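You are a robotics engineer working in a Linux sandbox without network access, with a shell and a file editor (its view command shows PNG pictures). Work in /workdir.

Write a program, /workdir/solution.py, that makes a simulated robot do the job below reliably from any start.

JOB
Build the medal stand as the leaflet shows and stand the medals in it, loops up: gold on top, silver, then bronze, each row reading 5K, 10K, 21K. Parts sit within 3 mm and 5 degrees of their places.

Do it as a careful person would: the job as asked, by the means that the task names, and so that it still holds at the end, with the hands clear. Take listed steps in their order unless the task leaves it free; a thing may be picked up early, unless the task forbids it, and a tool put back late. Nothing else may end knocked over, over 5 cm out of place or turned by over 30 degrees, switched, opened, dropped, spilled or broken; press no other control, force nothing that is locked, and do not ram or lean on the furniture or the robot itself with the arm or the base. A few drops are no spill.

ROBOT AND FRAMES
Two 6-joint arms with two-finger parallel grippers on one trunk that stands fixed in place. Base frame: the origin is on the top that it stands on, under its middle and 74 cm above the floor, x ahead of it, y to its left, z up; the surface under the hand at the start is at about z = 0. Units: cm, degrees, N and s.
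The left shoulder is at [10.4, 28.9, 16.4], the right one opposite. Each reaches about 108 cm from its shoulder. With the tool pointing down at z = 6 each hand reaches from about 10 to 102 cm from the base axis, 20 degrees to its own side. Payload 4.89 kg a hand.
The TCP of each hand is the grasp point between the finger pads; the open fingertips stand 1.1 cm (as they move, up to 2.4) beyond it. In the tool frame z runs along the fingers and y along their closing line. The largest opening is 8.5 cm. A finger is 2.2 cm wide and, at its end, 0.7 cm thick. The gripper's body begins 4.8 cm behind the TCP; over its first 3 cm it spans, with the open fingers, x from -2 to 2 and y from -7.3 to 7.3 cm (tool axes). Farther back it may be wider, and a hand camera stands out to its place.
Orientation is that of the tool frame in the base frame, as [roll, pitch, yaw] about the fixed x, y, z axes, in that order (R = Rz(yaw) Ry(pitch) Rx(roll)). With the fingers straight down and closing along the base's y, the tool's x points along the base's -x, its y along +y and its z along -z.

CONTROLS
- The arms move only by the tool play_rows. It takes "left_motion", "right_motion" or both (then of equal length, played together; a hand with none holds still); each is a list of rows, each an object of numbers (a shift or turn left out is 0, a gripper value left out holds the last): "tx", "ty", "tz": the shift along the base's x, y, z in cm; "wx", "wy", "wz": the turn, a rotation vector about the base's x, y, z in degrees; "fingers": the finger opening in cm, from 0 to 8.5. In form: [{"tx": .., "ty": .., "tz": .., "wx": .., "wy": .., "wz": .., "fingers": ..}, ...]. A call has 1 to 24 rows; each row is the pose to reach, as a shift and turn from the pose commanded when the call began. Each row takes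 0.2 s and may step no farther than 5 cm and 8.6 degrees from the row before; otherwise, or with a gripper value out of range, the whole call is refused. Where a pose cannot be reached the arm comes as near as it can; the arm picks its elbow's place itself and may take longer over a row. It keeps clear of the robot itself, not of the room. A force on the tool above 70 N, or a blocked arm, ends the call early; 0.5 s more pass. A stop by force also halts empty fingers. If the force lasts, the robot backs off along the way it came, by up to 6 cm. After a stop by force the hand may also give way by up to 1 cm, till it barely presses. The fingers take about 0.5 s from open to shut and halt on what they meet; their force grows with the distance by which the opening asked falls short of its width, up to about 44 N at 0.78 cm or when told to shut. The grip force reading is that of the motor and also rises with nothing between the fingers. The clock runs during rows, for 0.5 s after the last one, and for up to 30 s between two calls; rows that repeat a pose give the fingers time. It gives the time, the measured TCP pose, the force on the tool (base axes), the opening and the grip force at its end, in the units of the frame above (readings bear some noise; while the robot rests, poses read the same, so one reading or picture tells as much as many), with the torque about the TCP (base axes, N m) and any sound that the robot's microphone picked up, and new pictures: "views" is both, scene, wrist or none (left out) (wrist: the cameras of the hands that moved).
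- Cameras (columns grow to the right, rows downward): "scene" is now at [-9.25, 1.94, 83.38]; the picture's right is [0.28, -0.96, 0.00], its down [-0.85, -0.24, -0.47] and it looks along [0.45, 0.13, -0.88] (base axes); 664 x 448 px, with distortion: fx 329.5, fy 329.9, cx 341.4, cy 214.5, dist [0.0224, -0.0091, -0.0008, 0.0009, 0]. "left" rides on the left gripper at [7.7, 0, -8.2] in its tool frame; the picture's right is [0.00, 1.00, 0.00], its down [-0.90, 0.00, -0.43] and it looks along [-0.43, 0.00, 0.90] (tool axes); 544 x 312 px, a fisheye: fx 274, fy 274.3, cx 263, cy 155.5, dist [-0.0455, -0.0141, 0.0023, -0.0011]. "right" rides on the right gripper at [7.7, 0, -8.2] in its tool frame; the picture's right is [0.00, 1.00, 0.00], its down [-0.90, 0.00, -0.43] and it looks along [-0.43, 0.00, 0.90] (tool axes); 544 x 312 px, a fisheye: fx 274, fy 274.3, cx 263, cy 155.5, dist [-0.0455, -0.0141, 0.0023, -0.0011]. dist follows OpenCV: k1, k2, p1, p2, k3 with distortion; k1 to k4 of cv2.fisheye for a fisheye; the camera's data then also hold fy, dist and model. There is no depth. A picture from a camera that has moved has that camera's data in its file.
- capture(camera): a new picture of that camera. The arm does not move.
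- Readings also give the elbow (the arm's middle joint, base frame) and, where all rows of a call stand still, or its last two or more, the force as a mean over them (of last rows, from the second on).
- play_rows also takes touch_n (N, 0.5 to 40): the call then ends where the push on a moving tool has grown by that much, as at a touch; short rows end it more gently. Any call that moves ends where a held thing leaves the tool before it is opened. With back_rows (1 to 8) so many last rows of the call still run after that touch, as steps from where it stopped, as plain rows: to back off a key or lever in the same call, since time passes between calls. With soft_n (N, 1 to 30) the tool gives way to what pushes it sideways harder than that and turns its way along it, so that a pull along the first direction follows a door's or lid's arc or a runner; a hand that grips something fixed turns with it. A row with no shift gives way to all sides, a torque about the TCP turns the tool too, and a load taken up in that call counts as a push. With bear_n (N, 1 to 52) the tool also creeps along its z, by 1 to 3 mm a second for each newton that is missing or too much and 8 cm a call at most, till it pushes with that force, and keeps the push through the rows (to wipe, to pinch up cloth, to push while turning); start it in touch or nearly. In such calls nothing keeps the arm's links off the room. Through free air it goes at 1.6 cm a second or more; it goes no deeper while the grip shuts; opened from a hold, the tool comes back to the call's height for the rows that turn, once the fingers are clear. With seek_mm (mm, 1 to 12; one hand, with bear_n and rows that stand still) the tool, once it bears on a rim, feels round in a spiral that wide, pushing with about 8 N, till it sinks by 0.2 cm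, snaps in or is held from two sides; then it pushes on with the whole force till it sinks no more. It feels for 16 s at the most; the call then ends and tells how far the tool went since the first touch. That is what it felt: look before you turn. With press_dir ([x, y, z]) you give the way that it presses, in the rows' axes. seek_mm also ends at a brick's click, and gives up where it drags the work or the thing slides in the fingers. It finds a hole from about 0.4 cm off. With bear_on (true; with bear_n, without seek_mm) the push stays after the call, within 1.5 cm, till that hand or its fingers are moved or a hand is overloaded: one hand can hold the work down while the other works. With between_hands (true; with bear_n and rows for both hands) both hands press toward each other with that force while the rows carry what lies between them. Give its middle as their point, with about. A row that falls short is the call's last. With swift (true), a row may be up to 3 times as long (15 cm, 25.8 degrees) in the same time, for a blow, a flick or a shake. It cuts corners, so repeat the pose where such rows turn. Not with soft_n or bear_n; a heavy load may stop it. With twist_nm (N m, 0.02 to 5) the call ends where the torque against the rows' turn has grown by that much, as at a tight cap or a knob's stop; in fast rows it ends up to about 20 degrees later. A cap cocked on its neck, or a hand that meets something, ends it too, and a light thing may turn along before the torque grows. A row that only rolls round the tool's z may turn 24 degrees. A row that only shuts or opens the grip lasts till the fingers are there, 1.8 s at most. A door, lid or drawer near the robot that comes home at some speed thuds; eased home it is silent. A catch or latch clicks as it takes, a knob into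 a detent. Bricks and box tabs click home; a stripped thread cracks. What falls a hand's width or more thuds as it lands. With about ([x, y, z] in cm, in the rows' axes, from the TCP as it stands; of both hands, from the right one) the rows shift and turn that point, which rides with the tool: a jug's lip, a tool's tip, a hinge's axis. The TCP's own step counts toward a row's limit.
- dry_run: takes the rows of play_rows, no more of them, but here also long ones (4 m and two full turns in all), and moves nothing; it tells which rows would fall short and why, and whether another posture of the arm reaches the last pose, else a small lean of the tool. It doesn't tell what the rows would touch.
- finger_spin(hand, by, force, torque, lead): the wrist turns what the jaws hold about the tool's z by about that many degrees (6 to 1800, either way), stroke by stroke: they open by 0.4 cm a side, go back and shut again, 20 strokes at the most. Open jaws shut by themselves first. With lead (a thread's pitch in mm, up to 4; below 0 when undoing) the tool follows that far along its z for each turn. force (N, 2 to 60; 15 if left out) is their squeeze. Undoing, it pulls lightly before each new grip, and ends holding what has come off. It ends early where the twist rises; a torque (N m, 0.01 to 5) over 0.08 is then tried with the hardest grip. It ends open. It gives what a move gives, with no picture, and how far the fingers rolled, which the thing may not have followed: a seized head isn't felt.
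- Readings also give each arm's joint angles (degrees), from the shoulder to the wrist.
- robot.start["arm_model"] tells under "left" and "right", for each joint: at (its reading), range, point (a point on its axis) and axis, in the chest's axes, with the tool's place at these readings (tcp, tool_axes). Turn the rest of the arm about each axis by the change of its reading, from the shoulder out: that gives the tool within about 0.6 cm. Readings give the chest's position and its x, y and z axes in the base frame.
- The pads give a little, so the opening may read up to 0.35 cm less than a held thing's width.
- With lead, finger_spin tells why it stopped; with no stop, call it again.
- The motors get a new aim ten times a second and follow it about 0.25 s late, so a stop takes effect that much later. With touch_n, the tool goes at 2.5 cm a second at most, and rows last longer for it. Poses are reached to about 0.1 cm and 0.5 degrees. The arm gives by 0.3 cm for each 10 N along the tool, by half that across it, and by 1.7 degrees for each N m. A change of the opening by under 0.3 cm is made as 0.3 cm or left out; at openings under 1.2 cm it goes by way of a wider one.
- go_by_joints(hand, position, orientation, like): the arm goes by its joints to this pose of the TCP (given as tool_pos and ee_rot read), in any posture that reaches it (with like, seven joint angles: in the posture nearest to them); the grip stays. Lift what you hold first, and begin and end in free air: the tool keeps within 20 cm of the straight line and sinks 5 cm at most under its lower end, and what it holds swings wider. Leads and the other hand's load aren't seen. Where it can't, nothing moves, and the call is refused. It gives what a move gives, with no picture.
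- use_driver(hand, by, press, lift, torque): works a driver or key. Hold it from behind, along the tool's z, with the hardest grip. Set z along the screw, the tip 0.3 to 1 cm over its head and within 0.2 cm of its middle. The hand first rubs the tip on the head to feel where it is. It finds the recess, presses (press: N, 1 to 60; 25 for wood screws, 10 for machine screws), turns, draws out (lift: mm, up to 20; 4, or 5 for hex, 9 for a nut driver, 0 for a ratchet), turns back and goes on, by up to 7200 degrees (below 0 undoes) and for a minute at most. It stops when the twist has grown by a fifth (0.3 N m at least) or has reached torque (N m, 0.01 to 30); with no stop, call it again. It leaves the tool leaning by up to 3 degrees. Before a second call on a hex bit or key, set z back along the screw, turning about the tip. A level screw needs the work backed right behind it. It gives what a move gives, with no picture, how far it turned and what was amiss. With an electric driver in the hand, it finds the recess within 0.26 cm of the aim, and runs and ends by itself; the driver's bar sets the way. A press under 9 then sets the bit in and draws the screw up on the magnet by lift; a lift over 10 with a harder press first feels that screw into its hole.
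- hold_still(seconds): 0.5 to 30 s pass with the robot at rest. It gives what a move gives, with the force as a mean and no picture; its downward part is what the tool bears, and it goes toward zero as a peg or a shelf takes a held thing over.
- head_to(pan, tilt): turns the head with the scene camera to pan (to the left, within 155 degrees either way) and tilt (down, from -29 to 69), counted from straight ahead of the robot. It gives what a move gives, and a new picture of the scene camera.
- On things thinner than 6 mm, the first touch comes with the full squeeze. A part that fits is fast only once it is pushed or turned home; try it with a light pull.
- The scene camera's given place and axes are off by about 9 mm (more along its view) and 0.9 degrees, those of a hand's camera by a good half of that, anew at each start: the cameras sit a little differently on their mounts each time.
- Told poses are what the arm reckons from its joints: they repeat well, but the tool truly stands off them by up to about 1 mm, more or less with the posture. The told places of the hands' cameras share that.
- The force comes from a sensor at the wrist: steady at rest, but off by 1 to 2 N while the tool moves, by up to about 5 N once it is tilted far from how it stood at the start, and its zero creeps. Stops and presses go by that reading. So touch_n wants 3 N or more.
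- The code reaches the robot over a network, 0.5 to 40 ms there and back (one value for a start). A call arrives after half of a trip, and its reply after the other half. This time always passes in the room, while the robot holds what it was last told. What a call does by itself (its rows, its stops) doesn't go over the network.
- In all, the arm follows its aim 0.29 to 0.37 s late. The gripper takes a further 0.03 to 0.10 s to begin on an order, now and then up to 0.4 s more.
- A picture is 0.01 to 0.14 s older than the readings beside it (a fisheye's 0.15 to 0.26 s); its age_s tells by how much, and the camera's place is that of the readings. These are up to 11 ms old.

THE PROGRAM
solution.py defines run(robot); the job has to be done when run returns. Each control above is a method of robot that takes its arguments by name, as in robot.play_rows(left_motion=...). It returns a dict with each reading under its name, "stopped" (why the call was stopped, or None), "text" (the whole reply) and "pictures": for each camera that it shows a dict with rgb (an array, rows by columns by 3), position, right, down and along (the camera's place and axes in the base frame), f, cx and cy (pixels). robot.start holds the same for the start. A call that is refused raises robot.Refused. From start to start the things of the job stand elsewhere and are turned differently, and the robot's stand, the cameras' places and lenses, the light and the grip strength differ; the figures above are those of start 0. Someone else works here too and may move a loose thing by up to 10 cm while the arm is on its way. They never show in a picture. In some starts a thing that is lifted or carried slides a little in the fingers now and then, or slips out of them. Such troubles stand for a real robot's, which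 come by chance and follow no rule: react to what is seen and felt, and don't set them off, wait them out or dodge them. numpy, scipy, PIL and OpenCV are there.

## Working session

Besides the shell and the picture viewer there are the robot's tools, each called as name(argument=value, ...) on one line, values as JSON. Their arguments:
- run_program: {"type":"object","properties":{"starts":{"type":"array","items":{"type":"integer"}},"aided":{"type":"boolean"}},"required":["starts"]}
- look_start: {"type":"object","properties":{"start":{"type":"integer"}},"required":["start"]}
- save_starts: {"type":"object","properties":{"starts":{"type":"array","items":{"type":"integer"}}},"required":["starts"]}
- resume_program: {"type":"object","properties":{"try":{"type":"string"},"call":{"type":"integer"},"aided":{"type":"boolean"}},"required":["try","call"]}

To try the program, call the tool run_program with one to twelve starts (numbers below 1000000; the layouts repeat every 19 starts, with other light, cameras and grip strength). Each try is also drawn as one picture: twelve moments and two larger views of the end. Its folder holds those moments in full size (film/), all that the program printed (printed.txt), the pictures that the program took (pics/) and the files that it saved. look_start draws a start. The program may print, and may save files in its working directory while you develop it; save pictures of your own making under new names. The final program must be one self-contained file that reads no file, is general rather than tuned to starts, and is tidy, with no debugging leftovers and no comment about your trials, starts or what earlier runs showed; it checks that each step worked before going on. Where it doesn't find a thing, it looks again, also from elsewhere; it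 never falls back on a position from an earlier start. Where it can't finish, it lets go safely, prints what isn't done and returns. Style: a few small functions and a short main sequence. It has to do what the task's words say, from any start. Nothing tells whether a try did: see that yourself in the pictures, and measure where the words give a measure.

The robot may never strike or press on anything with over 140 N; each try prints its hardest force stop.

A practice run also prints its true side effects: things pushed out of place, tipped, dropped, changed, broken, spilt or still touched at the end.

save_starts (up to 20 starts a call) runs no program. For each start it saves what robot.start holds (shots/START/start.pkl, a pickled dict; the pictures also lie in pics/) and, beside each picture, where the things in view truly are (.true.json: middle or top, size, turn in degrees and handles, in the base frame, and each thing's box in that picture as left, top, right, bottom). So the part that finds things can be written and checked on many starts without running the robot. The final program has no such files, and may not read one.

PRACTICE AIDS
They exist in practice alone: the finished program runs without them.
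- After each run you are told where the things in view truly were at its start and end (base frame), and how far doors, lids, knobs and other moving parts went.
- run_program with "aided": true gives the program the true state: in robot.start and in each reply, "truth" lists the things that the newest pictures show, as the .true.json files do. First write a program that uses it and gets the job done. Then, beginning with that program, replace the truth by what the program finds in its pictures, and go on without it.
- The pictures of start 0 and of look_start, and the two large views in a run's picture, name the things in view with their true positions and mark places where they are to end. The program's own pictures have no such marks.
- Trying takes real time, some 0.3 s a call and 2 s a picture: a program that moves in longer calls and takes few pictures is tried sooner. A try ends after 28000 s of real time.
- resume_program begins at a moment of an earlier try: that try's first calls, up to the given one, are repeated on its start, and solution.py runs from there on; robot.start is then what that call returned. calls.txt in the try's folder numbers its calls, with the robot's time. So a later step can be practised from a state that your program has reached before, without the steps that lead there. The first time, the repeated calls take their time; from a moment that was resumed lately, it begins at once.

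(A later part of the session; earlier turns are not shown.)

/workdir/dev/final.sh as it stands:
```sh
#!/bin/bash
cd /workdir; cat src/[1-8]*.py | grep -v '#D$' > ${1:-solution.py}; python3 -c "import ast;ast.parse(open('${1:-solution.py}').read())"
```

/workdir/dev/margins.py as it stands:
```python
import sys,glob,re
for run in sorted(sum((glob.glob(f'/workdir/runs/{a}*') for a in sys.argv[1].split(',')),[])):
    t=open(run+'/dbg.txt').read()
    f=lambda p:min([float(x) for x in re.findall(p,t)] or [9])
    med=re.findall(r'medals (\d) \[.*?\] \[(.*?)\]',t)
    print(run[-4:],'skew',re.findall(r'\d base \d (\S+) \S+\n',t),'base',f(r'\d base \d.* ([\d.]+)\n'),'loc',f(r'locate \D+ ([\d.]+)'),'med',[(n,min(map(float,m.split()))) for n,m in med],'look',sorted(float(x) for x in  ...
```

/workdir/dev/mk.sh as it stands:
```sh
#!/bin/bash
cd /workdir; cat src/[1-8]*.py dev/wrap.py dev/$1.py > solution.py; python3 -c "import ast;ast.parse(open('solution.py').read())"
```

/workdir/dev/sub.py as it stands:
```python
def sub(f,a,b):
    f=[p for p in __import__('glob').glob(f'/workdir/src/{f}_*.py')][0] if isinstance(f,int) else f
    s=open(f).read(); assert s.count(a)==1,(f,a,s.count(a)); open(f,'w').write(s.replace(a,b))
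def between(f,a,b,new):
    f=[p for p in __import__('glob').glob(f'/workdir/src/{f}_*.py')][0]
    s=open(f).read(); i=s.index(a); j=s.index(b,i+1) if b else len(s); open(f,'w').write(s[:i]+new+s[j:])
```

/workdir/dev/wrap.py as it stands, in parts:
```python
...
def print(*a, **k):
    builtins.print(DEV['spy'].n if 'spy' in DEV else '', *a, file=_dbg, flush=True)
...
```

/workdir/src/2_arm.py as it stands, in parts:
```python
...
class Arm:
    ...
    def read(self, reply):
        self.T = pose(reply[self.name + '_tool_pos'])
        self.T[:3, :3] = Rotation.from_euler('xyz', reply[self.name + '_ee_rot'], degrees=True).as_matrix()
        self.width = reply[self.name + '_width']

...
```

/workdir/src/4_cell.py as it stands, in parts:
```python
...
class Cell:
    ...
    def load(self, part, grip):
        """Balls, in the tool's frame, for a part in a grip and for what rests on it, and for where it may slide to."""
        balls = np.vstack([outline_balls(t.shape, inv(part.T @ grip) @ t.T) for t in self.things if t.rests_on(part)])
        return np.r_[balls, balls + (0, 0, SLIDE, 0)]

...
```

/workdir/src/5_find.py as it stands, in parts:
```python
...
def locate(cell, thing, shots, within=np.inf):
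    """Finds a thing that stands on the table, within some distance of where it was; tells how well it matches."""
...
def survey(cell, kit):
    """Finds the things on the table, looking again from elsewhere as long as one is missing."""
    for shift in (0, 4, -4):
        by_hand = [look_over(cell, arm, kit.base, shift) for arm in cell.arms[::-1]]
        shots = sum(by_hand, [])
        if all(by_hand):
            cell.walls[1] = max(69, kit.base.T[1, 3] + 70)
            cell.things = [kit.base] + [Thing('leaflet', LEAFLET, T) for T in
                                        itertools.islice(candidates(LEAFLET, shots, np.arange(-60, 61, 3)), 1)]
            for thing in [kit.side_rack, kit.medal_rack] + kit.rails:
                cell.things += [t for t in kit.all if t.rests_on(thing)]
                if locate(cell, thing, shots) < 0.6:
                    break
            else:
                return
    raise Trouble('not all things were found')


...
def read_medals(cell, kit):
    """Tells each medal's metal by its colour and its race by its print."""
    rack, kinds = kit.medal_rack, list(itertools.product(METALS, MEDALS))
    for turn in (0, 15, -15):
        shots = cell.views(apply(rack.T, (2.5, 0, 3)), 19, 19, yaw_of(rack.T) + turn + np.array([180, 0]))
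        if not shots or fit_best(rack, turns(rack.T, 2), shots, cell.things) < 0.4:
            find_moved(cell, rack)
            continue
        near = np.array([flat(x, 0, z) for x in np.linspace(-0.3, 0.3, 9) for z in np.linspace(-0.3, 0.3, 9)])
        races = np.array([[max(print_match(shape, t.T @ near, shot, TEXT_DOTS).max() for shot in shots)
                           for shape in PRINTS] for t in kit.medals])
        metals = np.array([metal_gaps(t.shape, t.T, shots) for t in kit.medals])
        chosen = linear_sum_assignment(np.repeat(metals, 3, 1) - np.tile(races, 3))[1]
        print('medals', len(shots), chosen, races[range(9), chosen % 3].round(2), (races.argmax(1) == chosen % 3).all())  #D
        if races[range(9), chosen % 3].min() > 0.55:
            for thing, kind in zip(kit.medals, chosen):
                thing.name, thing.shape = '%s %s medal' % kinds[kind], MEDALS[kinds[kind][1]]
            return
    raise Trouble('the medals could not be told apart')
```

```bash
cd /workdir && cp old/final_v11.py solution.py; cp -r src old/src_v11; cat dev/tilts.py; python3 dev/margins.py 029; python3 dev/sm.py 029 150 | grep -v -E "slid|left \[|right \[" | cut -c1-150 | head -90
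```

```text
import pickle,glob,sys
for run in sorted(glob.glob(f'/workdir/runs/{sys.argv[1]}*')):
    try: L=pickle.load(open(run+'/log.pkl','rb'))
    except Exception: continue
    print(run[-9:],[(''.join(w[0] for w in t['name'].split()),t['tilt']) for t in L['truth'] if t['tilt']>0],len(L['truth']))
1023 skew ['0.05', '-0.54'] base 0.97 loc 0.68 med [('2', 0.65)] look [0.54, 0.56] check 0.67
1030 skew ['0.16', '0.04'] base 0.96 loc 0.77 med [('2', 0.68)] look [0.5, 0.55] check 0.5
1031 skew ['-0.01', '-0.02'] base 0.95 loc 0.81 med [('2', 0.64)] look [0.4, 0.49] check 0.71
1032 skew ['-0.02', '0.03'] base 0.96 loc 0.79 med [('2', 0.72)] look [0.4, 0.5] check 0.69
1033 skew ['0.14', '0.02'] base 0.99 loc 0.76 med [('2', 0.72)] look [0.0, 0.5] check 0.5
1034 skew ['0.08', '0.04'] base 0.97 loc 0.8 med [('2', 0.63)] look [0.5, 0.5] check 0.56
1035 skew ['-0.03', '-0.1'] base 0.98 loc 0.69 med [('2', 0.61)] look [0.39, 0.48] check 0.65
1036 skew ['0.11', '-0.06'] base 0.97 loc 0.76 med [('2', 0.69)] look [0.5, 0.5] check 0.5
1037 skew ['0.11', '-0.01'] base 0.99 loc 0.8 med [('2', 0.72)] look [0.54, 0.55] check 0.6
1042 skew ['0.12', '0.0'] base 0.99 loc 0.75 med [('2', 0.65)] look [0.49, 0.5] check 0.57
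1043 skew ['0.05', '-0.04'] base 0.97 loc 0.8 med [('2', 0.6)] look [0.46, 0.5] check 0.62
1044 skew ['-0.07', '-0.08'] base 0.99 loc 0.79 med [('2', 0.69)] look [0.56, 0.56] check 0.67
== 029_start1023 llllrrlllllllllrr
127 MISHAP it slipped out of the fingers
149 wide 5 [(0.16, [34.9, 2.9, 15.0]), (0.76, [35.8, 2.5, 1.8]), (0.11, [23.6, -27.5, 2.1]), (0.75, [35.8, 2.4, 2.3]), (0.75, [35.8, 2.5, 2.2]), (0.75
164 close 4 [0.8 0.8] [35.86 4.1 2.27] [-0. 1. 0.01]
173 take -0.26 3.39
178 in hand [ 0. -0.05 -0.02] [ 3.1 -0.1 -0.2] [33. 0. 21.] [ 0. -0. 0.]
199 insert {(0, 0): 0.24}
212 take 1.03 3.39
220 locate rail 0.94 [31.1 29.1]
357 insert {(0, 0): 1.23, (-0.12, 0.0): -0.01}
508 check bronze 5K medal False 0.71 [-0.03 -0. -0.12] [0. 4.3 0. ]
! 127 heard: thud
! 127 stopped in row 20 (left hand): the held thing left the tool; the commanded pose is now the measured one
== 029_start1030 lllllllllllllll
114 check side False 0.8 [-0.15 0.11 0.21] [-1.1 0.7 -0.1]
165 insert {(0, 0): 0.5, (-0.12, 0.0): 0.23}
== 029_start1031 lllllllrrrrrrrrrrrr
125 locate rail 0.96 [35. 51.3]
266 insert {(0, 0): 0.38, (-0.12, 0.0): -0.06}
473 insert {(0, 0): 1.15, (-0.12, 0.0): -0.12}
502 insert {(0, 0): 1.15, (-0.12, 0.0): 0.95, (0.12, 0.0): -0.08}
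== 029_start1032 rrllllllllllllrr
163 locate rail 0.93 [33.5 44.2]
196 insert {(0, 0): 0.49, (-0.12, 0.0): 0.53, (0.12, 0.0): 0.56, (0.0, -0.12): 0.54, (0.0, 0.12): 0.44, (-0.12, -0.12): 0.53, (0.12, -0.12): 1.05, (-0
246 insert {(0, 0): 0.55, (-0.12, 0.0): -0.03}
== 029_start1033 lllllllllllllllll
118 check side False 0.66 [-0.06 0.11 0.16] [-0.9 1.5 0.3]
146 insert {(0, 0): 0.82, (-0.12, 0.0): 0.99, (0.12, 0.0): 0.97, (0.0, -0.12): -0.01}
208 look rail 0.0 [-0.05 -0.17 -0.02]
217 locate rail 0.92 [45.6 51.7]
311 MISHAP it slipped out of the fingers
334 wide 5 [(0.28, [29.4, -9.3, 6.1]), (0.39, [29.8, 8.8, 10.3]), (0.82, [29.4, -12.2, 0.5]), (0.82, [29.4, -12.2, 0.5]), (0.0, [57.7, 14.7, 10.0]), (
351 close 4 [0.95 0.95] [ 29.52 -12.24 3.43] [-0.01 0. 1. ]
496 check bronze 5K medal False 0.62 [-0.03 0. -0.11] [-0. -5.1 0. ]
! 311 stopped in row 6 (left hand): the held thing left the tool; the commanded pose is now the measured one
== 029_start1034 lllllllllllllllrrr
85 insert {(0, 0): 0.61}
91 hook True 0.82 0.01 0.25 [-0.1 -4.1 -0.2]
94 hook True 1.12 0.02 0.26 [ 0.2 -8.2 -0.1]
101 locate base 0.99 [32.2 3.1]
119 check side False 0.84 [-0.07 0.03 0.44] [-0.2 4.4 -0.1]
122 check side False 0.77 [-0.15 -0.05 0.48] [0.5 4. 0. ]
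126 check side False 0.79 [-0.24 -0.04 0.73] [0.3 3.9 0.2]
143 wide 5 [(0.86, [43.3, 3.2, 1.5]), (0.86, [43.3, 3.2, 1.5]), (0.29, [34.2, 27.9, 1.6]), (0.85, [43.3, 3.2, 1.5]), (0.85, [43.3, 3.2, 1.5]), (0.85, 
156 close 4 [0.86 0.85] [43.34 2.89 6.56] [-0.07 0. 1. ]
201 check side False 0.73 [-0.12 0.21 0.25] [-2. 2.3 0.1]
224 insert {(0, 0): 0.93, (-0.12, 0.0): -0.0}
256 insert {(0, 0): 0.49, (-0.12, 0.0): 0.63, (0.12, 0.0): -0.02}
268 take 1.69 3.46
276 locate rail 0.91 [39.6 41.2]
337 insert {(0, 0): 0.42, (-0.12, 0.0): 0.81, (0.12, 0.0): 0.43, (0.0, -0.12): 0.59, (0.0, 0.12): 0.07}
515 MISHAP it slipped out of the fingers
539 wide 5 [(0.0, [43.3, -20.4, 27.1]), (0.0, [31.6, 6.4, 9.7]), (0.0, [33.5, -41.6, 0.4]), (0.52, [22.8, -6.1, 12.8]), (0.72, [41.6, -23.7, -0.0]), (
556 close 4 [0.84 0.84] [ 41.61 -23.69 2.78] [0.01 0. 1. ]
! 515 heard: thud
! 515 stopped in row 7 (right hand): the held thing left the tool; the commanded pose is now the measured one
== 029_start1035 llllllllllllllll
91 check side False 0.62 [-0.19 0.19 0.23] [-1.8 2. 0.1]
204 locate rail 0.9 [32.2 48.5]
== 029_start1036 lllllllrrrrrrrrr
172 insert {(0, 0): 0.39, (-0.12, 0.0): 0.35, (0.12, 0.0): 0.54, (0.0, -0.12): 1.0, (0.0, 0.12): 0.46, (-0.12, -0.12): 0.48, (0.12, -0.12): 1.17, (-0.
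217 MISHAP it slipped out of the fingers
241 wide 5 [(0.11, [39.8, 37.9, 16.0]), (0.36, [26.9, 16.6, 10.6]), (0.86, [39.2, 40.9, 1.4]), (0.86, [39.2, 40.8, 1.4]), (0.86, [39.2, 40.8, 1.4]), (
255 close 4 [0.87 0.89] [39.36 42.21 1.37] [-0. -1. -0.01]
263 take -0.66 2.79
269 in hand [ 0. -0.03 -0. ] [ 1.6 -0.2 -0.2] [33. 0. 21.] [ 0. -0. 0.]
! 217 heard: thud
! 217 stopped in row 7 (left hand): the held thing left the tool; the commanded pose is now the measured one
== 029_start1037 lllllllllllllll
== 029_start1042 lllllllllllllrr
120 check side False 0.64 [-0.19 0.16 0.32] [-1.5 1.6 -0.2]
171 insert {(0, 0): 0.34, (-0.12, 0.0): 0.49, (0.12, 0.0): -0.02}
199 insert {(0, 0): 0.45, (-0.12, 0.0): -0.06}
== 029_start1043 rrlllrrrrrrrrrl
88 insert {(0, 0): 0.32}
146 insert {(0, 0): 0.83, (-0.12, 0.0): -0.05}
384 insert {(0, 0): 0.22}
== 029_start1044 lllllllllllllrl
112 insert {(0, 0): 0.9, (0.0, -0.12): 0.03}
166 insert {(0, 0): 0.49, (-0.12, 0.0): 0.55, (0.12, 0.0): -0.03}
423 insert {(0, 0): 0.88, (-0.12, 0.0): 1.02, (0.12, 0.0): -0.05}
```

```bash
cd /workdir && grep -h -A2 -E "insert .*0.12, -0.12" runs/029_start103[26]/dbg.txt runs/028_start1024/dbg.txt | cut -c1-260 | sed 's/  */ /g'; python3 dev/tilts.py 021; python3 dev/tilts.py 020
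```

```text
196 insert {(0, 0): 0.49, (-0.12, 0.0): 0.53, (0.12, 0.0): 0.56, (0.0, -0.12): 0.54, (0.0, 0.12): 0.44, (-0.12, -0.12): 0.53, (0.12, -0.12): 1.05, (-0.12, 0.12): -0.01}
201 look base 0.92 [-0.07 0.05 -0.03]
201 check rail True 0.88 [-0.02 0. 0.09] [ 0.1 -0. -0.1]
--
172 insert {(0, 0): 0.39, (-0.12, 0.0): 0.35, (0.12, 0.0): 0.54, (0.0, -0.12): 1.0, (0.0, 0.12): 0.46, (-0.12, -0.12): 0.48, (0.12, -0.12): 1.17, (-0.12, 0.12): -0.09}
177 look base 0.9 [-0.05 -0. -0.09]
177 check rail True 0.79 [-0.01 -0.01 0.05] [ 0.3 -0.2 0.1]
--
157 insert {(0, 0): 1.01, (-0.12, 0.0): 1.4, (0.12, 0.0): 1.39, (0.0, -0.12): 1.39, (0.0, 0.12): 1.38, (-0.12, -0.12): 1.39, (0.12, -0.12): 1.39, (-0.12, 0.12): 1.41, (0.12, 0.12): 1.4}
160 seek [-0.08 -0.18 1.37]
161 MISHAP it slipped out of the fingers
--
225 insert {(0, 0): 0.56, (-0.12, 0.0): 0.9, (0.12, 0.0): 1.05, (0.0, -0.12): 1.11, (0.0, 0.12): 1.04, (-0.12, -0.12): 0.06}
230 look base 0.91 [ 0.1 0.08 -0.01]
230 check title plate True 0.93 [-0.12 0.04 0. ] [-0.9 -1. -0.1]
--
266 insert {(0, 0): 0.4, (-0.12, 0.0): 0.48, (0.12, 0.0): 0.38, (0.0, -0.12): 0.49, (0.0, 0.12): 0.35, (-0.12, -0.12): 1.13, (0.12, -0.12): 0.45, (-0.12, 0.12): 0.57, (0.12, 0.12): 0.23}
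271 look base 0.91 [ 0.01 0.04 -0.05]
271 check rail True 0.87 [ 0.03 -0.01 0.11] [0.3 0.1 0. ]
21_start3 [] 16
1_start36 [] 16
21_start4 [] 16
21_start5 [] 16
21_start6 [('rsm', 24)] 16
21_start8 [] 16
21_start9 [('rsm', 1), ('sssm', 4), ('rgm', 101)] 16
20_start2 [] 16
0_start28 [('rbm', 4), ('ssbm', 4), ('sbm', 90), ('rsm', 1), ('rgm', 90)] 16
0_start29 [('sssm', 3), ('rgm', 3), ('ssgm', 90)] 16
0_start30 [('rbm', 68), ('ssbm', 60)] 16
0_start36 [('ss', 16)] 16
20_start7 [('rsm', 87), ('rgm', 2), ('sgm', 90)] 16
```

```bash
cd /workdir && cat > /tmp/e.py <<'E'
exec(open('/workdir/dev/sub.py').read())
sub(5,"    for shift in (0, 4, -4):","    for shift, least_match in ((0, 0.6), (4, 0.55), (-4, 0.5)):")
sub(5,"if locate(cell, thing, shots) < 0.6:","if locate(cell, thing, shots) < least_match:")
sub(5,"    for turn in (0, 15, -15):","    for turn, least_match in ((0, 0.55), (15, 0.5), (-15, 0.45), (0, 0.4)):")
sub(5,"chosen % 3].min() > 0.55:","chosen % 3].min() > least_match:")
E
python3 /tmp/e.py; cat > dev/measure.py <<'E'
"offsets of the parts from their places, from the truth logged in aided runs"
import pickle,glob,sys,numpy as np
def measure(T):
    b=[t for t in T if 'base' in t['name']][0]; a=np.radians(b['yaw']); R=np.array([[np.cos(a),-np.sin(a),0],[np.sin(a),np.cos(a),0],[0,0,1]]); out=[]
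    for t in T:
        n=t['name']; p=(np.array(t['centre'])-np.r_[b['centre'][:2],0])@R
        if t is b: continue
        if 'stepped' in n: S=[(x,1.5,6.05) for x in(-11,11)]
        elif 'rail' in n: S=[(0,-3.5,5.1),(0,1.5,8.1),(0,6.5,11.1)]
        elif 'title' in n: S=[(0,-8.5,2.7)]
        else:
            k=[i for i,w in enumerate(('round','six','square')) if w in n][0]; m=[i for i,w in enumerate(('bronze','silver','gold')) if w in n][0]
            S=[(6.4*(k-1),-3.5+5*m,(7.85,7.78,7.65)[k]+3*m)]
        per=360 if 'stepped' in n else 180
        out.append((min(np.linalg.norm(p-s) for s in S),abs((t['yaw']-b['yaw']+per/2)%per-per/2),t.get('tilt',0),n))
    return out
if __name__=='__main__':
  for run in sorted(glob.glob(f'/workdir/runs/{sys.argv[1]}*')):
    o=measure(pickle.load(open(run+'/log.pkl','rb'))['truth'])
    print(run[-9:],len(o),'off %.2f'%max(x[0] for x in o),'yaw',max(x[1] for x in o),[(x[3],round(x[0],2),x[2]) for x in o if x[0]>0.22 or x[2]>0])
E
dev/final.sh old/final_v12.py; dev/mk.sh m1
```

```text
(no output)
```

run_program(starts=[1031,1037,1038,1039,1040,1041,1045,1046,1047,1048], aided=true)

```text
start 1031: the program ran to its end; ended at 992 s after 499 calls; force stops 0; side effects: none; picture: runs/030_start1031/film.png
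truly, at the start (base frame, cm): medal stand base middle [18.8, 17.1, 1.0], turned -4.0 degrees; stepped side middle [29.5, 44.5, 6.1], turned -87.0 degrees; stepped side middle [29.8, 39.5, 6.1], turned -87.0 degrees; slotted rail middle [35.0, 51.4, 1.4], turned 0.0 degrees; slotted rail middle [44.9, 56.7, 1.4], turned 3.0 degrees; slotted rail middle [51.3, 66.4, 1.4], turned 177.0 degrees; title plate middle [26.4, -8.5, 2.3], turned -112.0 degrees; round bronze medal middle [35.7, -12.2, 3.5], turned -112.0 degrees; six sided bronze medal middle [37.9, -20.0, 3.4], turned -112.0 degrees; square bronze medal middle [33.5, -4.4, 3.3], turned -112.0 degrees; round silver medal middle [42.7, -8.2, 3.5], turned -112.0 degrees; six sided silver medal middle [28.7, -16.3, 3.4], turned -112.0 degrees; square silver medal middle [38.1, -6.3, 3.3], turned -112.0 degrees; round gold medal middle [31.1, -10.3, 3.5], turned -112.0 degrees; six sided gold medal middle [33.3, -18.1, 3.4], turned -112.0 degrees; square gold medal middle [40.3, -14.1, 3.3], turned -112.0 degrees
truly, at the end (base frame, cm): medal stand base middle [18.8, 17.2, 1.0], turned -4.0 degrees; stepped side middle [29.9, 18.0, 6.1], turned -4.0 degrees; stepped side middle [8.0, 19.5, 6.1], turned -4.0 degrees; slotted rail middle [19.2, 23.8, 11.1], turned -4.0 degrees; slotted rail middle [18.9, 18.8, 8.1], turned -4.0 degrees; slotted rail middle [18.6, 13.8, 5.1], turned -4.0 degrees; title plate middle [18.3, 8.8, 2.7], turned -4.0 degrees; round bronze medal middle [12.2, 14.2, 7.9], turned -4.0 degrees; six sided bronze medal middle [18.5, 13.8, 7.8], turned -4.0 degrees; square bronze medal middle [25.0, 13.4, 7.7], turned -4.0 degrees; round silver medal middle [12.6, 19.2, 10.9], turned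 -4.0 degrees; six sided silver medal middle [18.9, 18.8, 10.8], turned -4.0 degrees; square silver medal middle [25.4, 18.4, 10.7], turned -4.0 degrees; round gold medal middle [12.9, 24.2, 13.9], turned -4.0 degrees; six sided gold medal middle [19.2, 23.8, 13.8], turned -4.0 degrees; square gold medal middle [25.8, 23.4, 13.7], turned -4.0 degrees

start 1037: the program ran to its end; ended at 793 s after 426 calls; force stops 0; side effects: none; picture: runs/030_start1037/film.png
truly, at the start (base frame, cm): medal stand base middle [35.8, 8.0, 1.0], turned -92.0 degrees; stepped side middle [44.4, 33.7, 6.1], turned -97.0 degrees; stepped side middle [43.8, 28.7, 6.1], turned -97.0 degrees; slotted rail middle [44.2, 42.1, 1.4], turned 171.0 degrees; slotted rail middle [44.0, 51.7, 1.4], turned -12.0 degrees; slotted rail middle [30.9, 63.7, 1.4], turned -169.0 degrees; title plate middle [15.7, -19.0, 2.3], turned -90.0 degrees; round bronze medal middle [25.7, -18.9, 3.5], turned -90.0 degrees; six sided bronze medal middle [30.7, -25.3, 3.4], turned -90.0 degrees; square bronze medal middle [20.6, -12.6, 3.3], turned -90.0 degrees; round silver medal middle [30.6, -12.5, 3.5], turned -90.0 degrees; six sided silver medal middle [20.7, -25.4, 3.4], turned -90.0 degrees; square silver medal middle [25.6, -12.5, 3.3], turned -90.0 degrees; round gold medal middle [20.7, -19.0, 3.5], turned -90.0 degrees; six sided gold medal middle [25.7, -25.3, 3.4], turned -90.0 degrees; square gold medal middle [30.7, -18.9, 3.3], turned -90.0 degrees
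truly, at the end (base frame, cm): medal stand base middle [35.9, 8.0, 1.0], turned -92.0 degrees; stepped side middle [37.8, 18.9, 6.1], turned -92.0 degrees; stepped side middle [37.0, -3.1, 6.1], turned -92.0 degrees; slotted rail middle [37.4, 7.9, 8.1], turned -92.0 degrees; slotted rail middle [32.4, 8.1, 5.1], turned 88.0 degrees; slotted rail middle [42.4, 7.8, 11.1], turned 88.0 degrees; title plate middle [27.4, 8.2, 2.7], turned -92.0 degrees; round bronze medal middle [32.6, 14.5, 7.9], turned -91.0 degrees; six sided bronze medal middle [32.4, 8.1, 7.8], turned -92.0 degrees; square bronze medal middle [32.2, 1.6, 7.7], turned -92.0 degrees; round silver medal middle [37.6, 14.3, 10.9], turned -91.0 degrees; six sided silver medal middle [37.4, 7.9, 10.8], turned -91.0 degrees; square silver medal middle [37.2, 1.4, 10.7], turned -92.0 degrees; round gold medal middle [42.6, 14.1, 13.9], turned -92.0 degrees; six sided gold medal middle [42.4, 7.8, 13.8], turned -92.0 degrees; square gold medal middle [42.2, 1.3, 13.7], turned -92.0 degrees

start 1038: the program ran to its end; ended at 791 s after 410 calls; force stops 0; side effects: none; picture: runs/030_start1038/film.png
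truly, at the start (base frame, cm): medal stand base middle [32.7, 10.3, 1.0], turned -92.0 degrees; stepped side middle [31.5, 35.1, 6.1], turned -96.0 degrees; stepped side middle [31.0, 30.2, 6.1], turned -96.0 degrees; slotted rail middle [33.3, 43.0, 1.4], turned -5.0 degrees; slotted rail middle [28.4, 49.6, 1.4], turned 0.0 degrees; slotted rail middle [20.3, 57.6, 1.4], turned 175.0 degrees; title plate middle [18.5, -22.1, 2.3], turned -79.0 degrees; round bronze medal middle [28.4, -20.2, 3.5], turned -79.0 degrees; six sided bronze medal middle [34.5, -25.5, 3.4], turned -79.0 degrees; square bronze medal middle [22.2, -14.9, 3.3], turned -79.0 degrees; round silver medal middle [32.0, -12.9, 3.5], turned -79.0 degrees; six sided silver medal middle [24.7, -27.4, 3.4], turned -79.0 degrees; square silver medal middle [27.1, -13.9, 3.3], turned -79.0 degrees; round gold medal middle [23.5, -21.2, 3.5], turned -79.0 degrees; six sided gold medal middle [29.6, -26.5, 3.4], turned -79.0 degrees; square gold medal middle [33.3, -19.2, 3.3], turned -79.0 degrees
truly, at the end (base frame, cm): medal stand base middle [32.8, 10.3, 1.0], turned -92.0 degrees; stepped side middle [34.8, 21.3, 6.1], turned -92.0 degrees; stepped side middle [33.9, -0.7, 6.1], turned -93.0 degrees; slotted rail middle [39.3, 10.1, 11.1], turned 87.0 degrees; slotted rail middle [29.3, 10.5, 5.1], turned -92.0 degrees; slotted rail middle [34.4, 10.2, 8.1], turned -92.0 degrees; title plate middle [24.4, 10.7, 2.7], turned -92.0 degrees; round bronze medal middle [29.6, 16.9, 7.9], turned -92.0 degrees; six sided bronze medal middle [29.4, 10.5, 7.8], turned -92.0 degrees; square bronze medal middle [29.1, 4.1, 7.7], turned -92.0 degrees; round silver medal middle [34.6, 16.6, 10.9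], turned -93.0 degrees; six sided silver medal middle [34.4, 10.2, 10.8], turned -93.0 degrees; square silver medal middle [34.1, 3.8, 10.7], turned -93.0 degrees; round gold medal middle [39.6, 16.5, 13.9], turned -93.0 degrees; six sided gold medal middle [39.2, 10.1, 13.8], turned -93.0 degrees; square gold medal middle [39.0, 3.6, 13.7], turned -93.0 degrees

start 1039: the program ran to its end; ended at 772 s after 407 calls; force stops 0; side effects: none; picture: runs/030_start1039/film.png
truly, at the start (base frame, cm): medal stand base middle [34.5, 12.0, 1.0], turned 6.0 degrees; stepped side middle [34.2, 34.1, 6.1], turned -88.0 degrees; stepped side middle [34.4, 29.1, 6.1], turned -88.0 degrees; slotted rail middle [47.0, 40.9, 1.4], turned -3.0 degrees; slotted rail middle [37.1, 46.3, 1.4], turned 3.0 degrees; slotted rail middle [27.6, 60.6, 1.4], turned -173.0 degrees; title plate middle [30.9, -22.1, 2.3], turned -60.0 degrees; round bronze medal middle [39.6, -17.1, 3.5], turned -60.0 degrees; six sided bronze medal middle [47.1, -20.1, 3.4], turned -60.0 degrees; square bronze medal middle [32.0, -14.1, 3.3], turned -60.0 degrees; round silver medal middle [40.7, -9.0, 3.5], turned -60.0 degrees; six sided silver medal middle [38.5, -25.1, 3.4], turned -60.0 degrees; square silver medal middle [36.4, -11.5, 3.3], turned -60.0 degrees; round gold medal middle [35.3, -19.6, 3.5], turned -60.0 degrees; six sided gold medal middle [42.8, -22.6, 3.4], turned -60.0 degrees; square gold medal middle [43.9, -14.6, 3.3], turned -60.0 degrees
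truly, at the end (base frame, cm): medal stand base middle [34.5, 12.1, 1.0], turned 6.0 degrees; stepped side middle [45.3, 14.8, 6.1], turned 6.0 degrees; stepped side middle [23.4, 12.5, 6.1], turned 6.0 degrees; slotted rail middle [34.9, 8.7, 5.1], turned -174.0 degrees; slotted rail middle [34.3, 13.7, 8.1], turned 6.0 degrees; slotted rail middle [33.8, 18.7, 11.1], turned -174.0 degrees; title plate middle [35.4, 3.7, 2.7], turned 6.0 degrees; round bronze medal middle [28.5, 8.0, 7.9], turned 6.0 degrees; six sided bronze medal middle [34.8, 8.7, 7.8], turned 6.0 degrees; square bronze medal middle [41.2, 9.4, 7.7], turned 6.0 degrees; round silver medal middle [28.0, 13.0, 10.9], turned 6.0 degrees; six sided silver medal middle [34.3, 13.6, 10.8], turned 6.0 degrees; square silver medal middle [40.7, 14.4, 10.7], turned 6.0 degrees; round gold medal middle [27.5, 18.0, 13.9], turned 6.0 degrees; six sided gold medal middle [33.8, 18.5, 13.8], turned 6.0 degrees; square gold medal middle [40.1, 19.4, 13.7], turned 6.0 degrees

start 1040: the program ran to its end; ended at 819 s after 421 calls; force stops 0; side effects: none; picture: runs/030_start1040/film.png
truly, at the start (base frame, cm): medal stand base middle [29.2, 13.9, 1.0], turned -1.0 degrees; stepped side middle [28.6, 36.8, 6.1], turned -89.0 degrees; stepped side middle [28.7, 31.8, 6.1], turned -89.0 degrees; slotted rail middle [36.0, 43.4, 1.4], turned 1.0 degrees; slotted rail middle [33.6, 48.7, 1.4], turned -2.0 degrees; slotted rail middle [34.2, 66.7, 1.4], turned -171.0 degrees; title plate middle [12.5, -14.5, 2.3], turned -108.0 degrees; round bronze medal middle [22.0, -17.6, 3.5], turned -108.0 degrees; six sided bronze medal middle [24.9, -25.2, 3.4], turned -108.0 degrees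; square bronze medal middle [19.2, -9.9, 3.3], turned -108.0 degrees; round silver medal middle [28.8, -13.0, 3.5], turned -108.0 degrees; six sided silver medal middle [15.3, -22.1, 3.4], turned -108.0 degrees; square silver medal middle [24.0, -11.5, 3.3], turned -108.0 degrees; round gold medal middle [17.3, -16.0, 3.5], turned -108.0 degrees; six sided gold medal middle [20.1, -23.7, 3.4], turned -108.0 degrees; square gold medal middle [26.8, -19.1, 3.3], turned -108.0 degrees
truly, at the end (base frame, cm): medal stand base middle [29.2, 14.1, 1.0], turned -1.0 degrees; stepped side middle [40.2, 15.3, 6.1], turned -1.0 degrees; stepped side middle [18.2, 15.8, 6.1], turned -1.0 degrees; slotted rail middle [29.3, 20.6, 11.1], turned -1.0 degrees; slotted rail middle [29.2, 15.6, 8.1], turned 179.0 degrees; slotted rail middle [29.1, 10.6, 5.1], turned 179.0 degrees; title plate middle [29.1, 5.6, 2.7], turned -1.0 degrees; round bronze medal middle [22.7, 10.7, 7.9], turned -1.0 degrees; six sided bronze medal middle [29.0, 10.6, 7.8], turned -1.0 degrees; square bronze medal middle [35.5, 10.4, 7.7], turned -1.0 degrees; round silver medal middle [22.8, 15.7, 10.9], turned -1.0 degrees; six sided silver medal middle [29.2, 15.6, 10.8], turned -2.0 degrees; square silver medal middle [35.7, 15.4, 10.7], turned -2.0 degrees; round gold medal middle [23.0, 20.7, 13.9], turned -1.0 degrees; six sided gold medal middle [29.3, 20.6, 13.8], turned -1.0 degrees; square gold medal middle [35.7, 20.4, 13.7], turned -1.0 degrees

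start 1041: the program ran to its end; ended at 972 s after 494 calls; force stops 0; side effects: none; picture: runs/030_start1041/film.png
truly, at the start (base frame, cm): medal stand base middle [28.9, -5.9, 1.0], turned -83.0 degrees; stepped side middle [29.0, 20.2, 6.1], turned -90.0 degrees; stepped side middle [28.9, 15.2, 6.1], turned -90.0 degrees; slotted rail middle [16.7, 27.1, 1.4], turned 1.0 degrees; slotted rail middle [38.2, 34.9, 1.4], turned -2.0 degrees; slotted rail middle [31.5, 49.4, 1.4], turned -149.0 degrees; title plate middle [18.1, -35.6, 2.3], turned -92.0 degrees; round bronze medal middle [28.1, -35.9, 3.5], turned -92.0 degrees; six sided bronze medal middle [32.9, -42.5, 3.4], turned -92.0 degrees; square bronze medal middle [23.3, -29.4, 3.3], turned -92.0 degrees; round silver medal middle [33.3, -29.7, 3.5], turned -92.0 degrees; six sided silver medal middle [22.9, -42.2, 3.4], turned -92.0 degrees; square silver medal middle [28.3, -29.5, 3.3], turned -92.0 degrees; round gold medal middle [23.1, -35.8, 3.5], turned -92.0 degrees; six sided gold medal middle [27.9, -42.3, 3.4], turned -92.0 degrees; square gold medal middle [33.1, -36.1, 3.3], turned -92.0 degrees
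truly, at the end (base frame, cm): medal stand base middle [29.0, -5.9, 1.0], turned -83.0 degrees; stepped side middle [31.8, -16.6, 6.1], turned -83.0 degrees; stepped side middle [29.1, 5.2, 6.1], turned -83.0 degrees; slotted rail middle [25.5, -6.3, 5.1], turned -83.0 degrees; slotted rail middle [30.5, -5.7, 8.1], turned 97.0 degrees; slotted rail middle [35.4, -5.1, 11.1], turned 97.0 degrees; title plate middle [20.6, -7.0, 2.7], turned 97.0 degrees; round bronze medal middle [24.7, 0.1, 7.9], turned -83.0 degrees; six sided bronze medal middle [25.5, -6.3, 7.8], turned -83.0 degrees; square bronze medal middle [26.3, -12.7, 7.7], turned -83.0 degrees; round silver medal middle [29.6, 0.6, 10.9], turned -83.0 degrees; six sided silver medal middle [30.5, -5.8, 10.8], turned -83.0 degrees; square silver medal middle [31.2, -12.0, 10.7], turned -83.0 degrees; round gold medal middle [34.6, 1.3, 13.9], turned -83.0 degrees; six sided gold medal middle [35.4, -4.9, 13.8], turned -83.0 degrees; square gold medal middle [36.2, -11.5, 13.7], turned -83.0 degrees

start 1045: the program ran to its end; ended at 940 s after 484 calls; force stops 0; side effects: none; picture: runs/030_start1045/film.png
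truly, at the start (base frame, cm): medal stand base middle [25.0, 13.2, 1.0], turned 6.0 degrees; stepped side middle [26.4, 34.8, 6.1], turned -86.0 degrees; stepped side middle [26.7, 29.8, 6.1], turned -86.0 degrees; slotted rail middle [32.0, 43.5, 1.4], turned -2.0 degrees; slotted rail middle [31.5, 48.3, 1.4], turned 0.0 degrees; slotted rail middle [32.2, 58.3, 1.4], turned -6.0 degrees; title plate middle [12.2, -11.5, 2.3], turned -99.0 degrees; round bronze medal middle [22.1, -13.1, 3.5], turned -99.0 degrees; six sided bronze medal middle [26.0, -20.2, 3.4], turned -99.0 degrees; square bronze medal middle [18.1, -6.0, 3.3], turned -99.0 degrees; round silver medal middle [28.0, -7.5, 3.5], turned -99.0 degrees; six sided silver medal middle [16.1, -18.6, 3.4], turned -99.0 degrees; square silver medal middle [23.1, -6.8, 3.3], turned -99.0 degrees; round gold medal middle [17.1, -12.3, 3.5], turned -99.0 degrees; six sided gold medal middle [21.1, -19.4, 3.4], turned -99.0 degrees; square gold medal middle [27.0, -13.9, 3.3], turned -99.0 degrees
truly, at the end (base frame, cm): medal stand base middle [24.9, 13.4, 1.0], turned 6.0 degrees; stepped side middle [35.7, 16.0, 6.1], turned 6.0 degrees; stepped side middle [13.8, 13.8, 6.1], turned 6.0 degrees; slotted rail middle [24.2, 19.9, 11.1], turned 6.0 degrees; slotted rail middle [24.7, 14.9, 8.1], turned 6.0 degrees; slotted rail middle [25.2, 9.9, 5.1], turned -174.0 degrees; title plate middle [25.7, 5.0, 2.7], turned 6.0 degrees; round bronze medal middle [18.9, 9.3, 7.9], turned 6.0 degrees; six sided bronze medal middle [25.2, 10.0, 7.8], turned 6.0 degrees; square bronze medal middle [31.7, 10.6, 7.7], turned 6.0 degrees; round silver medal middle [18.4, 14.2, 10.9], turned 6.0 degrees; six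 sided silver medal middle [24.7, 14.9, 10.8], turned 6.0 degrees; square silver medal middle [31.2, 15.6, 10.7], turned 6.0 degrees; round gold medal middle [17.9, 19.2, 13.9], turned 6.0 degrees; six sided gold medal middle [24.3, 19.8, 13.8], turned 6.0 degrees; square gold medal middle [30.6, 20.5, 13.7], turned 6.0 degrees

start 1046: the program ran to its end; ended at 1136 s after 548 calls; force stops 0; side effects: none; picture: runs/030_start1046/film.png
truly, at the start (base frame, cm): medal stand base middle [15.3, 17.2, 1.0], turned 0.0 degrees; stepped side middle [24.1, 38.3, 6.1], turned -83.0 degrees; stepped side middle [24.8, 33.4, 6.1], turned -83.0 degrees; slotted rail middle [33.0, 72.4, 1.4], turned -167.0 degrees; slotted rail middle [29.3, 51.3, 1.4], turned 178.0 degrees; slotted rail middle [20.5, 63.1, 1.4], turned 0.0 degrees; title plate middle [9.6, -10.7, 2.3], turned -93.0 degrees; round bronze medal middle [19.6, -11.1, 3.5], turned -93.0 degrees; six sided bronze medal middle [24.3, -17.8, 3.4], turned -93.0 degrees; square bronze medal middle [14.9, -4.5, 3.3], turned -93.0 degrees; round silver medal middle [24.9, -5.0, 3.5], turned -93.0 degrees; six sided silver medal middle [14.3, -17.3, 3.4], turned -93.0 degrees; square silver medal middle [19.9, -4.7, 3.3], turned -93.0 degrees; round gold medal middle [14.6, -10.9, 3.5], turned -93.0 degrees; six sided gold medal middle [19.3, -17.5, 3.4], turned -93.0 degrees; square gold medal middle [24.6, -11.4, 3.3], turned -93.0 degrees
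truly, at the end (base frame, cm): medal stand base middle [15.2, 17.3, 1.0], turned 0.0 degrees; stepped side middle [26.2, 18.7, 6.1], turned -1.0 degrees; stepped side middle [4.2, 18.8, 6.1], turned 0.0 degrees; slotted rail middle [15.2, 13.8, 5.1], turned 180.0 degrees; slotted rail middle [15.2, 18.7, 8.1], turned 0.0 degrees; slotted rail middle [15.3, 23.8, 11.1], turned 0.0 degrees; title plate middle [15.2, 8.8, 2.7], turned -1.0 degrees; round bronze medal middle [8.9, 13.8, 7.9], turned 0.0 degrees; six sided bronze medal middle [15.1, 13.8, 7.8], turned 0.0 degrees; square bronze medal middle [21.6, 13.7, 7.7], turned 0.0 degrees; round silver medal middle [9.0, 18.8, 10.9], turned -1.0 degrees; six sided silver medal middle [15.1, 18.7, 10.8], turned 0.0 degrees; square silver medal middle [21.7, 18.7, 10.7], turned 0.0 degrees; round gold medal middle [8.8, 23.8, 13.9], turned 0.0 degrees; six sided gold medal middle [15.2, 23.8, 13.8], turned 0.0 degrees; square gold medal middle [21.6, 23.7, 13.7], turned 0.0 degrees

start 1047: the program ran to its end; ended at 760 s after 402 calls; force stops 0; side effects: none; picture: runs/030_start1047/film.png
truly, at the start (base frame, cm): medal stand base middle [25.8, 10.5, 1.0], turned -85.0 degrees; stepped side middle [31.0, 35.8, 6.1], turned -91.0 degrees; stepped side middle [30.9, 30.8, 6.1], turned -91.0 degrees; slotted rail middle [33.7, 41.4, 1.4], turned 0.0 degrees; slotted rail middle [44.0, 47.8, 1.4], turned 8.0 degrees; slotted rail middle [28.5, 60.3, 1.4], turned -168.0 degrees; title plate middle [28.0, -19.5, 2.3], turned -93.0 degrees; round bronze medal middle [38.0, -20.0, 3.5], turned -93.0 degrees; six sided bronze medal middle [42.7, -26.6, 3.4], turned -93.0 degrees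; square bronze medal middle [33.3, -13.3, 3.3], turned -93.0 degrees; round silver medal middle [43.3, -13.8, 3.5], turned -93.0 degrees; six sided silver medal middle [32.7, -26.1, 3.4], turned -93.0 degrees; square silver medal middle [38.3, -13.6, 3.3], turned -93.0 degrees; round gold medal middle [33.0, -19.7, 3.5], turned -93.0 degrees; six sided gold medal middle [37.7, -26.4, 3.4], turned -93.0 degrees; square gold medal middle [43.0, -20.2, 3.3], turned -93.0 degrees
truly, at the end (base frame, cm): medal stand base middle [25.9, 10.5, 1.0], turned -85.0 degrees; stepped side middle [28.3, -0.4, 6.1], turned -85.0 degrees; stepped side middle [26.5, 21.6, 6.1], turned -85.0 degrees; slotted rail middle [32.3, 11.0, 11.1], turned -85.0 degrees; slotted rail middle [27.3, 10.6, 8.1], turned -85.0 degrees; slotted rail middle [22.4, 10.2, 5.1], turned 95.0 degrees; title plate middle [17.4, 9.7, 2.7], turned -85.0 degrees; round bronze medal middle [21.8, 16.6, 7.9], turned -85.0 degrees; six sided bronze medal middle [22.3, 10.1, 7.8], turned -85.0 degrees; square bronze medal middle [22.9, 3.7, 7.7], turned -85.0 degrees; round silver medal middle [26.8, 16.9, 10.9], turned -85.0 degrees; six sided silver medal middle [27.4, 10.6, 10.8], turned -85.0 degrees; square silver medal middle [27.8, 4.2, 10.7], turned -85.0 degrees; round gold medal middle [31.8, 17.4, 13.9], turned -85.0 degrees; six sided gold medal middle [32.3, 11.0, 13.8], turned -85.0 degrees; square gold medal middle [32.9, 4.6, 13.7], turned -85.0 degrees

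start 1048: the program ran to its end; ended at 951 s after 450 calls; force stops 0; side effects: none; picture: runs/030_start1048/film.png
truly, at the start (base frame, cm): medal stand base middle [30.6, -7.0, 1.0], turned -179.0 degrees; stepped side middle [28.1, 17.0, 6.1], turned -88.0 degrees; stepped side middle [28.3, 12.0, 6.1], turned -88.0 degrees; slotted rail middle [44.4, 44.3, 1.4], turned -153.0 degrees; slotted rail middle [50.1, 33.8, 1.4], turned 2.0 degrees; slotted rail middle [44.6, 26.5, 1.4], turned 4.0 degrees; title plate middle [21.8, -43.4, 2.3], turned -81.0 degrees; round bronze medal middle [31.7, -41.9, 3.5], turned -81.0 degrees; six sided bronze medal middle [37.6, -47.5, 3.4], turned -81.0 degrees; square bronze medal middle [25.8, -36.3, 3.3], turned -81.0 degrees; round silver medal middle [35.7, -34.8, 3.5], turned -81.0 degrees; six sided silver medal middle [27.7, -49.0, 3.4], turned -81.0 degrees; square silver medal middle [30.8, -35.6, 3.3], turned -81.0 degrees; round gold medal middle [26.8, -42.7, 3.5], turned -81.0 degrees; six sided gold medal middle [32.7, -48.3, 3.4], turned -81.0 degrees; square gold medal middle [36.7, -41.2, 3.3], turned -81.0 degrees
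truly, at the end (base frame, cm): medal stand base middle [30.6, -7.1, 1.0], turned -180.0 degrees; stepped side middle [41.6, -8.5, 6.1], turned -179.0 degrees; stepped side middle [19.6, -8.6, 6.1], turned -179.0 degrees; slotted rail middle [30.6, -8.6, 8.1], turned 0.0 degrees; slotted rail middle [30.5, -3.6, 5.1], turned -180.0 degrees; slotted rail middle [30.7, -13.6, 11.1], turned -180.0 degrees; title plate middle [30.6, 1.4, 2.7], turned -180.0 degrees; round bronze medal middle [37.0, -3.6, 7.9], turned -180.0 degrees; six sided bronze medal middle [30.7, -3.4, 7.8], turned -180.0 degrees; square bronze medal middle [24.2, -3.6, 7.7], turned -179.0 degrees; round silver medal middle [37.0, -8.5, 10.9], turned -180.0 degrees; six sided silver medal middle [30.6, -8.5, 10.8], turned -180.0 degrees; square silver medal middle [24.2, -8.6, 10.7], turned 180.0 degrees; round gold medal middle [37.0, -13.5, 13.9], turned -180.0 degrees; six sided gold medal middle [30.8, -13.6, 13.8], turned -180.0 degrees; square gold medal middle [24.3, -13.6, 13.7], turned -180.0 degrees
```

```bash
cd /workdir && cp old/final_v12.py solution.py; cp -r src old/src_v12; P=$(ls runs | tail -1 | cut -c1-3); echo $P; python3 dev/measure.py $P; grep -E "MISHAP|Stopped|Traceback" runs/${P}_*/dbg.txt | cut -c1-120
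```

```text
030
start1031 15 off 0.23 yaw 0.0 [('square gold medal', np.float64(0.23), 0)]
start1037 15 off 0.16 yaw 1.0 []
start1038 15 off 0.14 yaw 1.0 [('six sided gold medal', np.float64(0.1), 3)]
start1039 15 off 0.19 yaw 0.0 [('six sided gold medal', np.float64(0.07), 3)]
start1040 15 off 0.14 yaw 1.0 []
start1041 15 off 0.22 yaw 0.0 []
start1045 15 off 0.11 yaw 0.0 []
start1046 15 off 0.21 yaw 1.0 []
start1047 15 off 0.17 yaw 0.0 []
start1048 15 off 0.22 yaw 1.0 [('six sided bronze medal', np.float64(0.22), 4)]
runs/030_start1041/dbg.txt:127 MISHAP it slipped out of the fingers
runs/030_start1046/dbg.txt:257 MISHAP it slipped out of the fingers
```

```bash
cd /workdir && cat > /tmp/a.py <<'E'
import pickle,glob
for run in sorted(glob.glob('/workdir/runs/030_*')):
    L=pickle.load(open(run+'/log.pkl','rb')); last={}; out=[]
    for s in L['shots']:
        for t in s['truth'] or []:
            if 'medal' in t['name'] and 'base' not in t['name']:
                if t['tilt']!=last.get(t['name'],0): out.append(f"{s['n']}{s['by'][0]}:{''.join(w[:2] for w in t['name'].split()[:-1])}={t['tilt']}")
                last[t['name']]=t['tilt']
    print(run[-4:],*out)
E
python3 /tmp/a.py | cut -c1-400; grep -A7 "gold 10K medal left" runs/030_start103[89]/dbg.txt -h | sed 's/  */ /g' | cut -c1-110;  grep -A7 "bronze 10K medal [lr]" runs/030_start1048/dbg.txt -h | sed 's/  */ /g' | cut -c1-110
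```

```text
1031 485p:sqbr=1 493v:sqbr=0
1037 246p:rogo=1 253v:rogo=0 266p:sisigo=1 273v:sisigo=0 286p:sqgo=1 293v:sqgo=0 327p:sisisi=1 335v:sisisi=0
1038 256v:sisigo=3 397p:sqbr=1 405v:sqbr=0
1039 221p:rogo=1 228v:rogo=0 249v:sisigo=3
1040 224p:rogo=1 235v:rogo=0
1041 314p:sisigo=4 325v:sisigo=0 361p:rosi=1 369v:rosi=0 405p:robr=1 436v:robr=0
1045 334p:sqgo=1 341v:sqgo=0
1046 351p:rogo=1 358v:rogo=0 373p:sisigo=1 384v:sisigo=0 398p:sqgo=1 405v:sqgo=0 441p:sisisi=1 448v:sisisi=0 462p:sqsi=1 469v:sqsi=0 507p:sisibr=1 514v:sisibr=0
1047 285p:rosi=1 292v:rosi=0
1048 294p:sqgo=1 301v:sqgo=0 341p:robr=1 388p:robr=0 419v:sisibr=4
240 gold 10K medal left [ 0. -0. 0.] 0.4 0
241 look medal rack 0.81 [-0. -0.01 -0.01]
244 take 0.01 0.4
249 look base 0.92 [0.05 0.03 0.01]
251 insert {(0, 0): -0.02}
256 look base 0.75 [-0.02 -0.07 -0.03]
256 check gold 10K medal True 0.9 [ 0.02 0. -0.18] [-0. 0.8 -0. ]
260 gold 21K medal left [ 0. -0. 0.] 0.4 0
--
232 gold 10K medal left [ 0. -0. 0.] 0.4 0
233 look medal rack 0.78 [ 0.04 -0.01 0. ]
236 take 0.03 0.4
242 look base 0.92 [ 0. 0.04 -0.06]
244 insert {(0, 0): 0.01}
249 look base 0.85 [0.03 0.01 0.01]
249 check gold 10K medal True 0.89 [ 0. 0. -0.18] [-0. 0.8 -0. ]
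253 gold 21K medal left [ 0. -0. 0.] 0.4 0
401 bronze 10K medal right [ 0. -0. 0.] 0.4 0
402 look medal rack 0.85 [-0.01 -0.02 -0.02]
405 take 0.03 0.41
412 look base 0.72 [-0.01 -0.02 0.08]
414 insert {(0, 0): -0.07}
419 look base 0.83 [ 0.02 -0.04 -0.04]
419 check bronze 10K medal True 0.76 [-0.14 -0. -0.28] [-0. -0.7 -0. ]
427 bronze 21K medal left [ 0. -0. 0.] 0.4 0
```

```bash
cd /workdir && dev/final.sh && cmp solution.py old/final_v12.py && wc -l solution.py && awk 'length>120' solution.py; grep -n -E "print\(|open\(|truth|#D" solution.py; grep -c "#" solution.py
```

```text
1697 solution.py
1694:        print(f'Stopped: {trouble}. Not in place: {missing}.')
12
```

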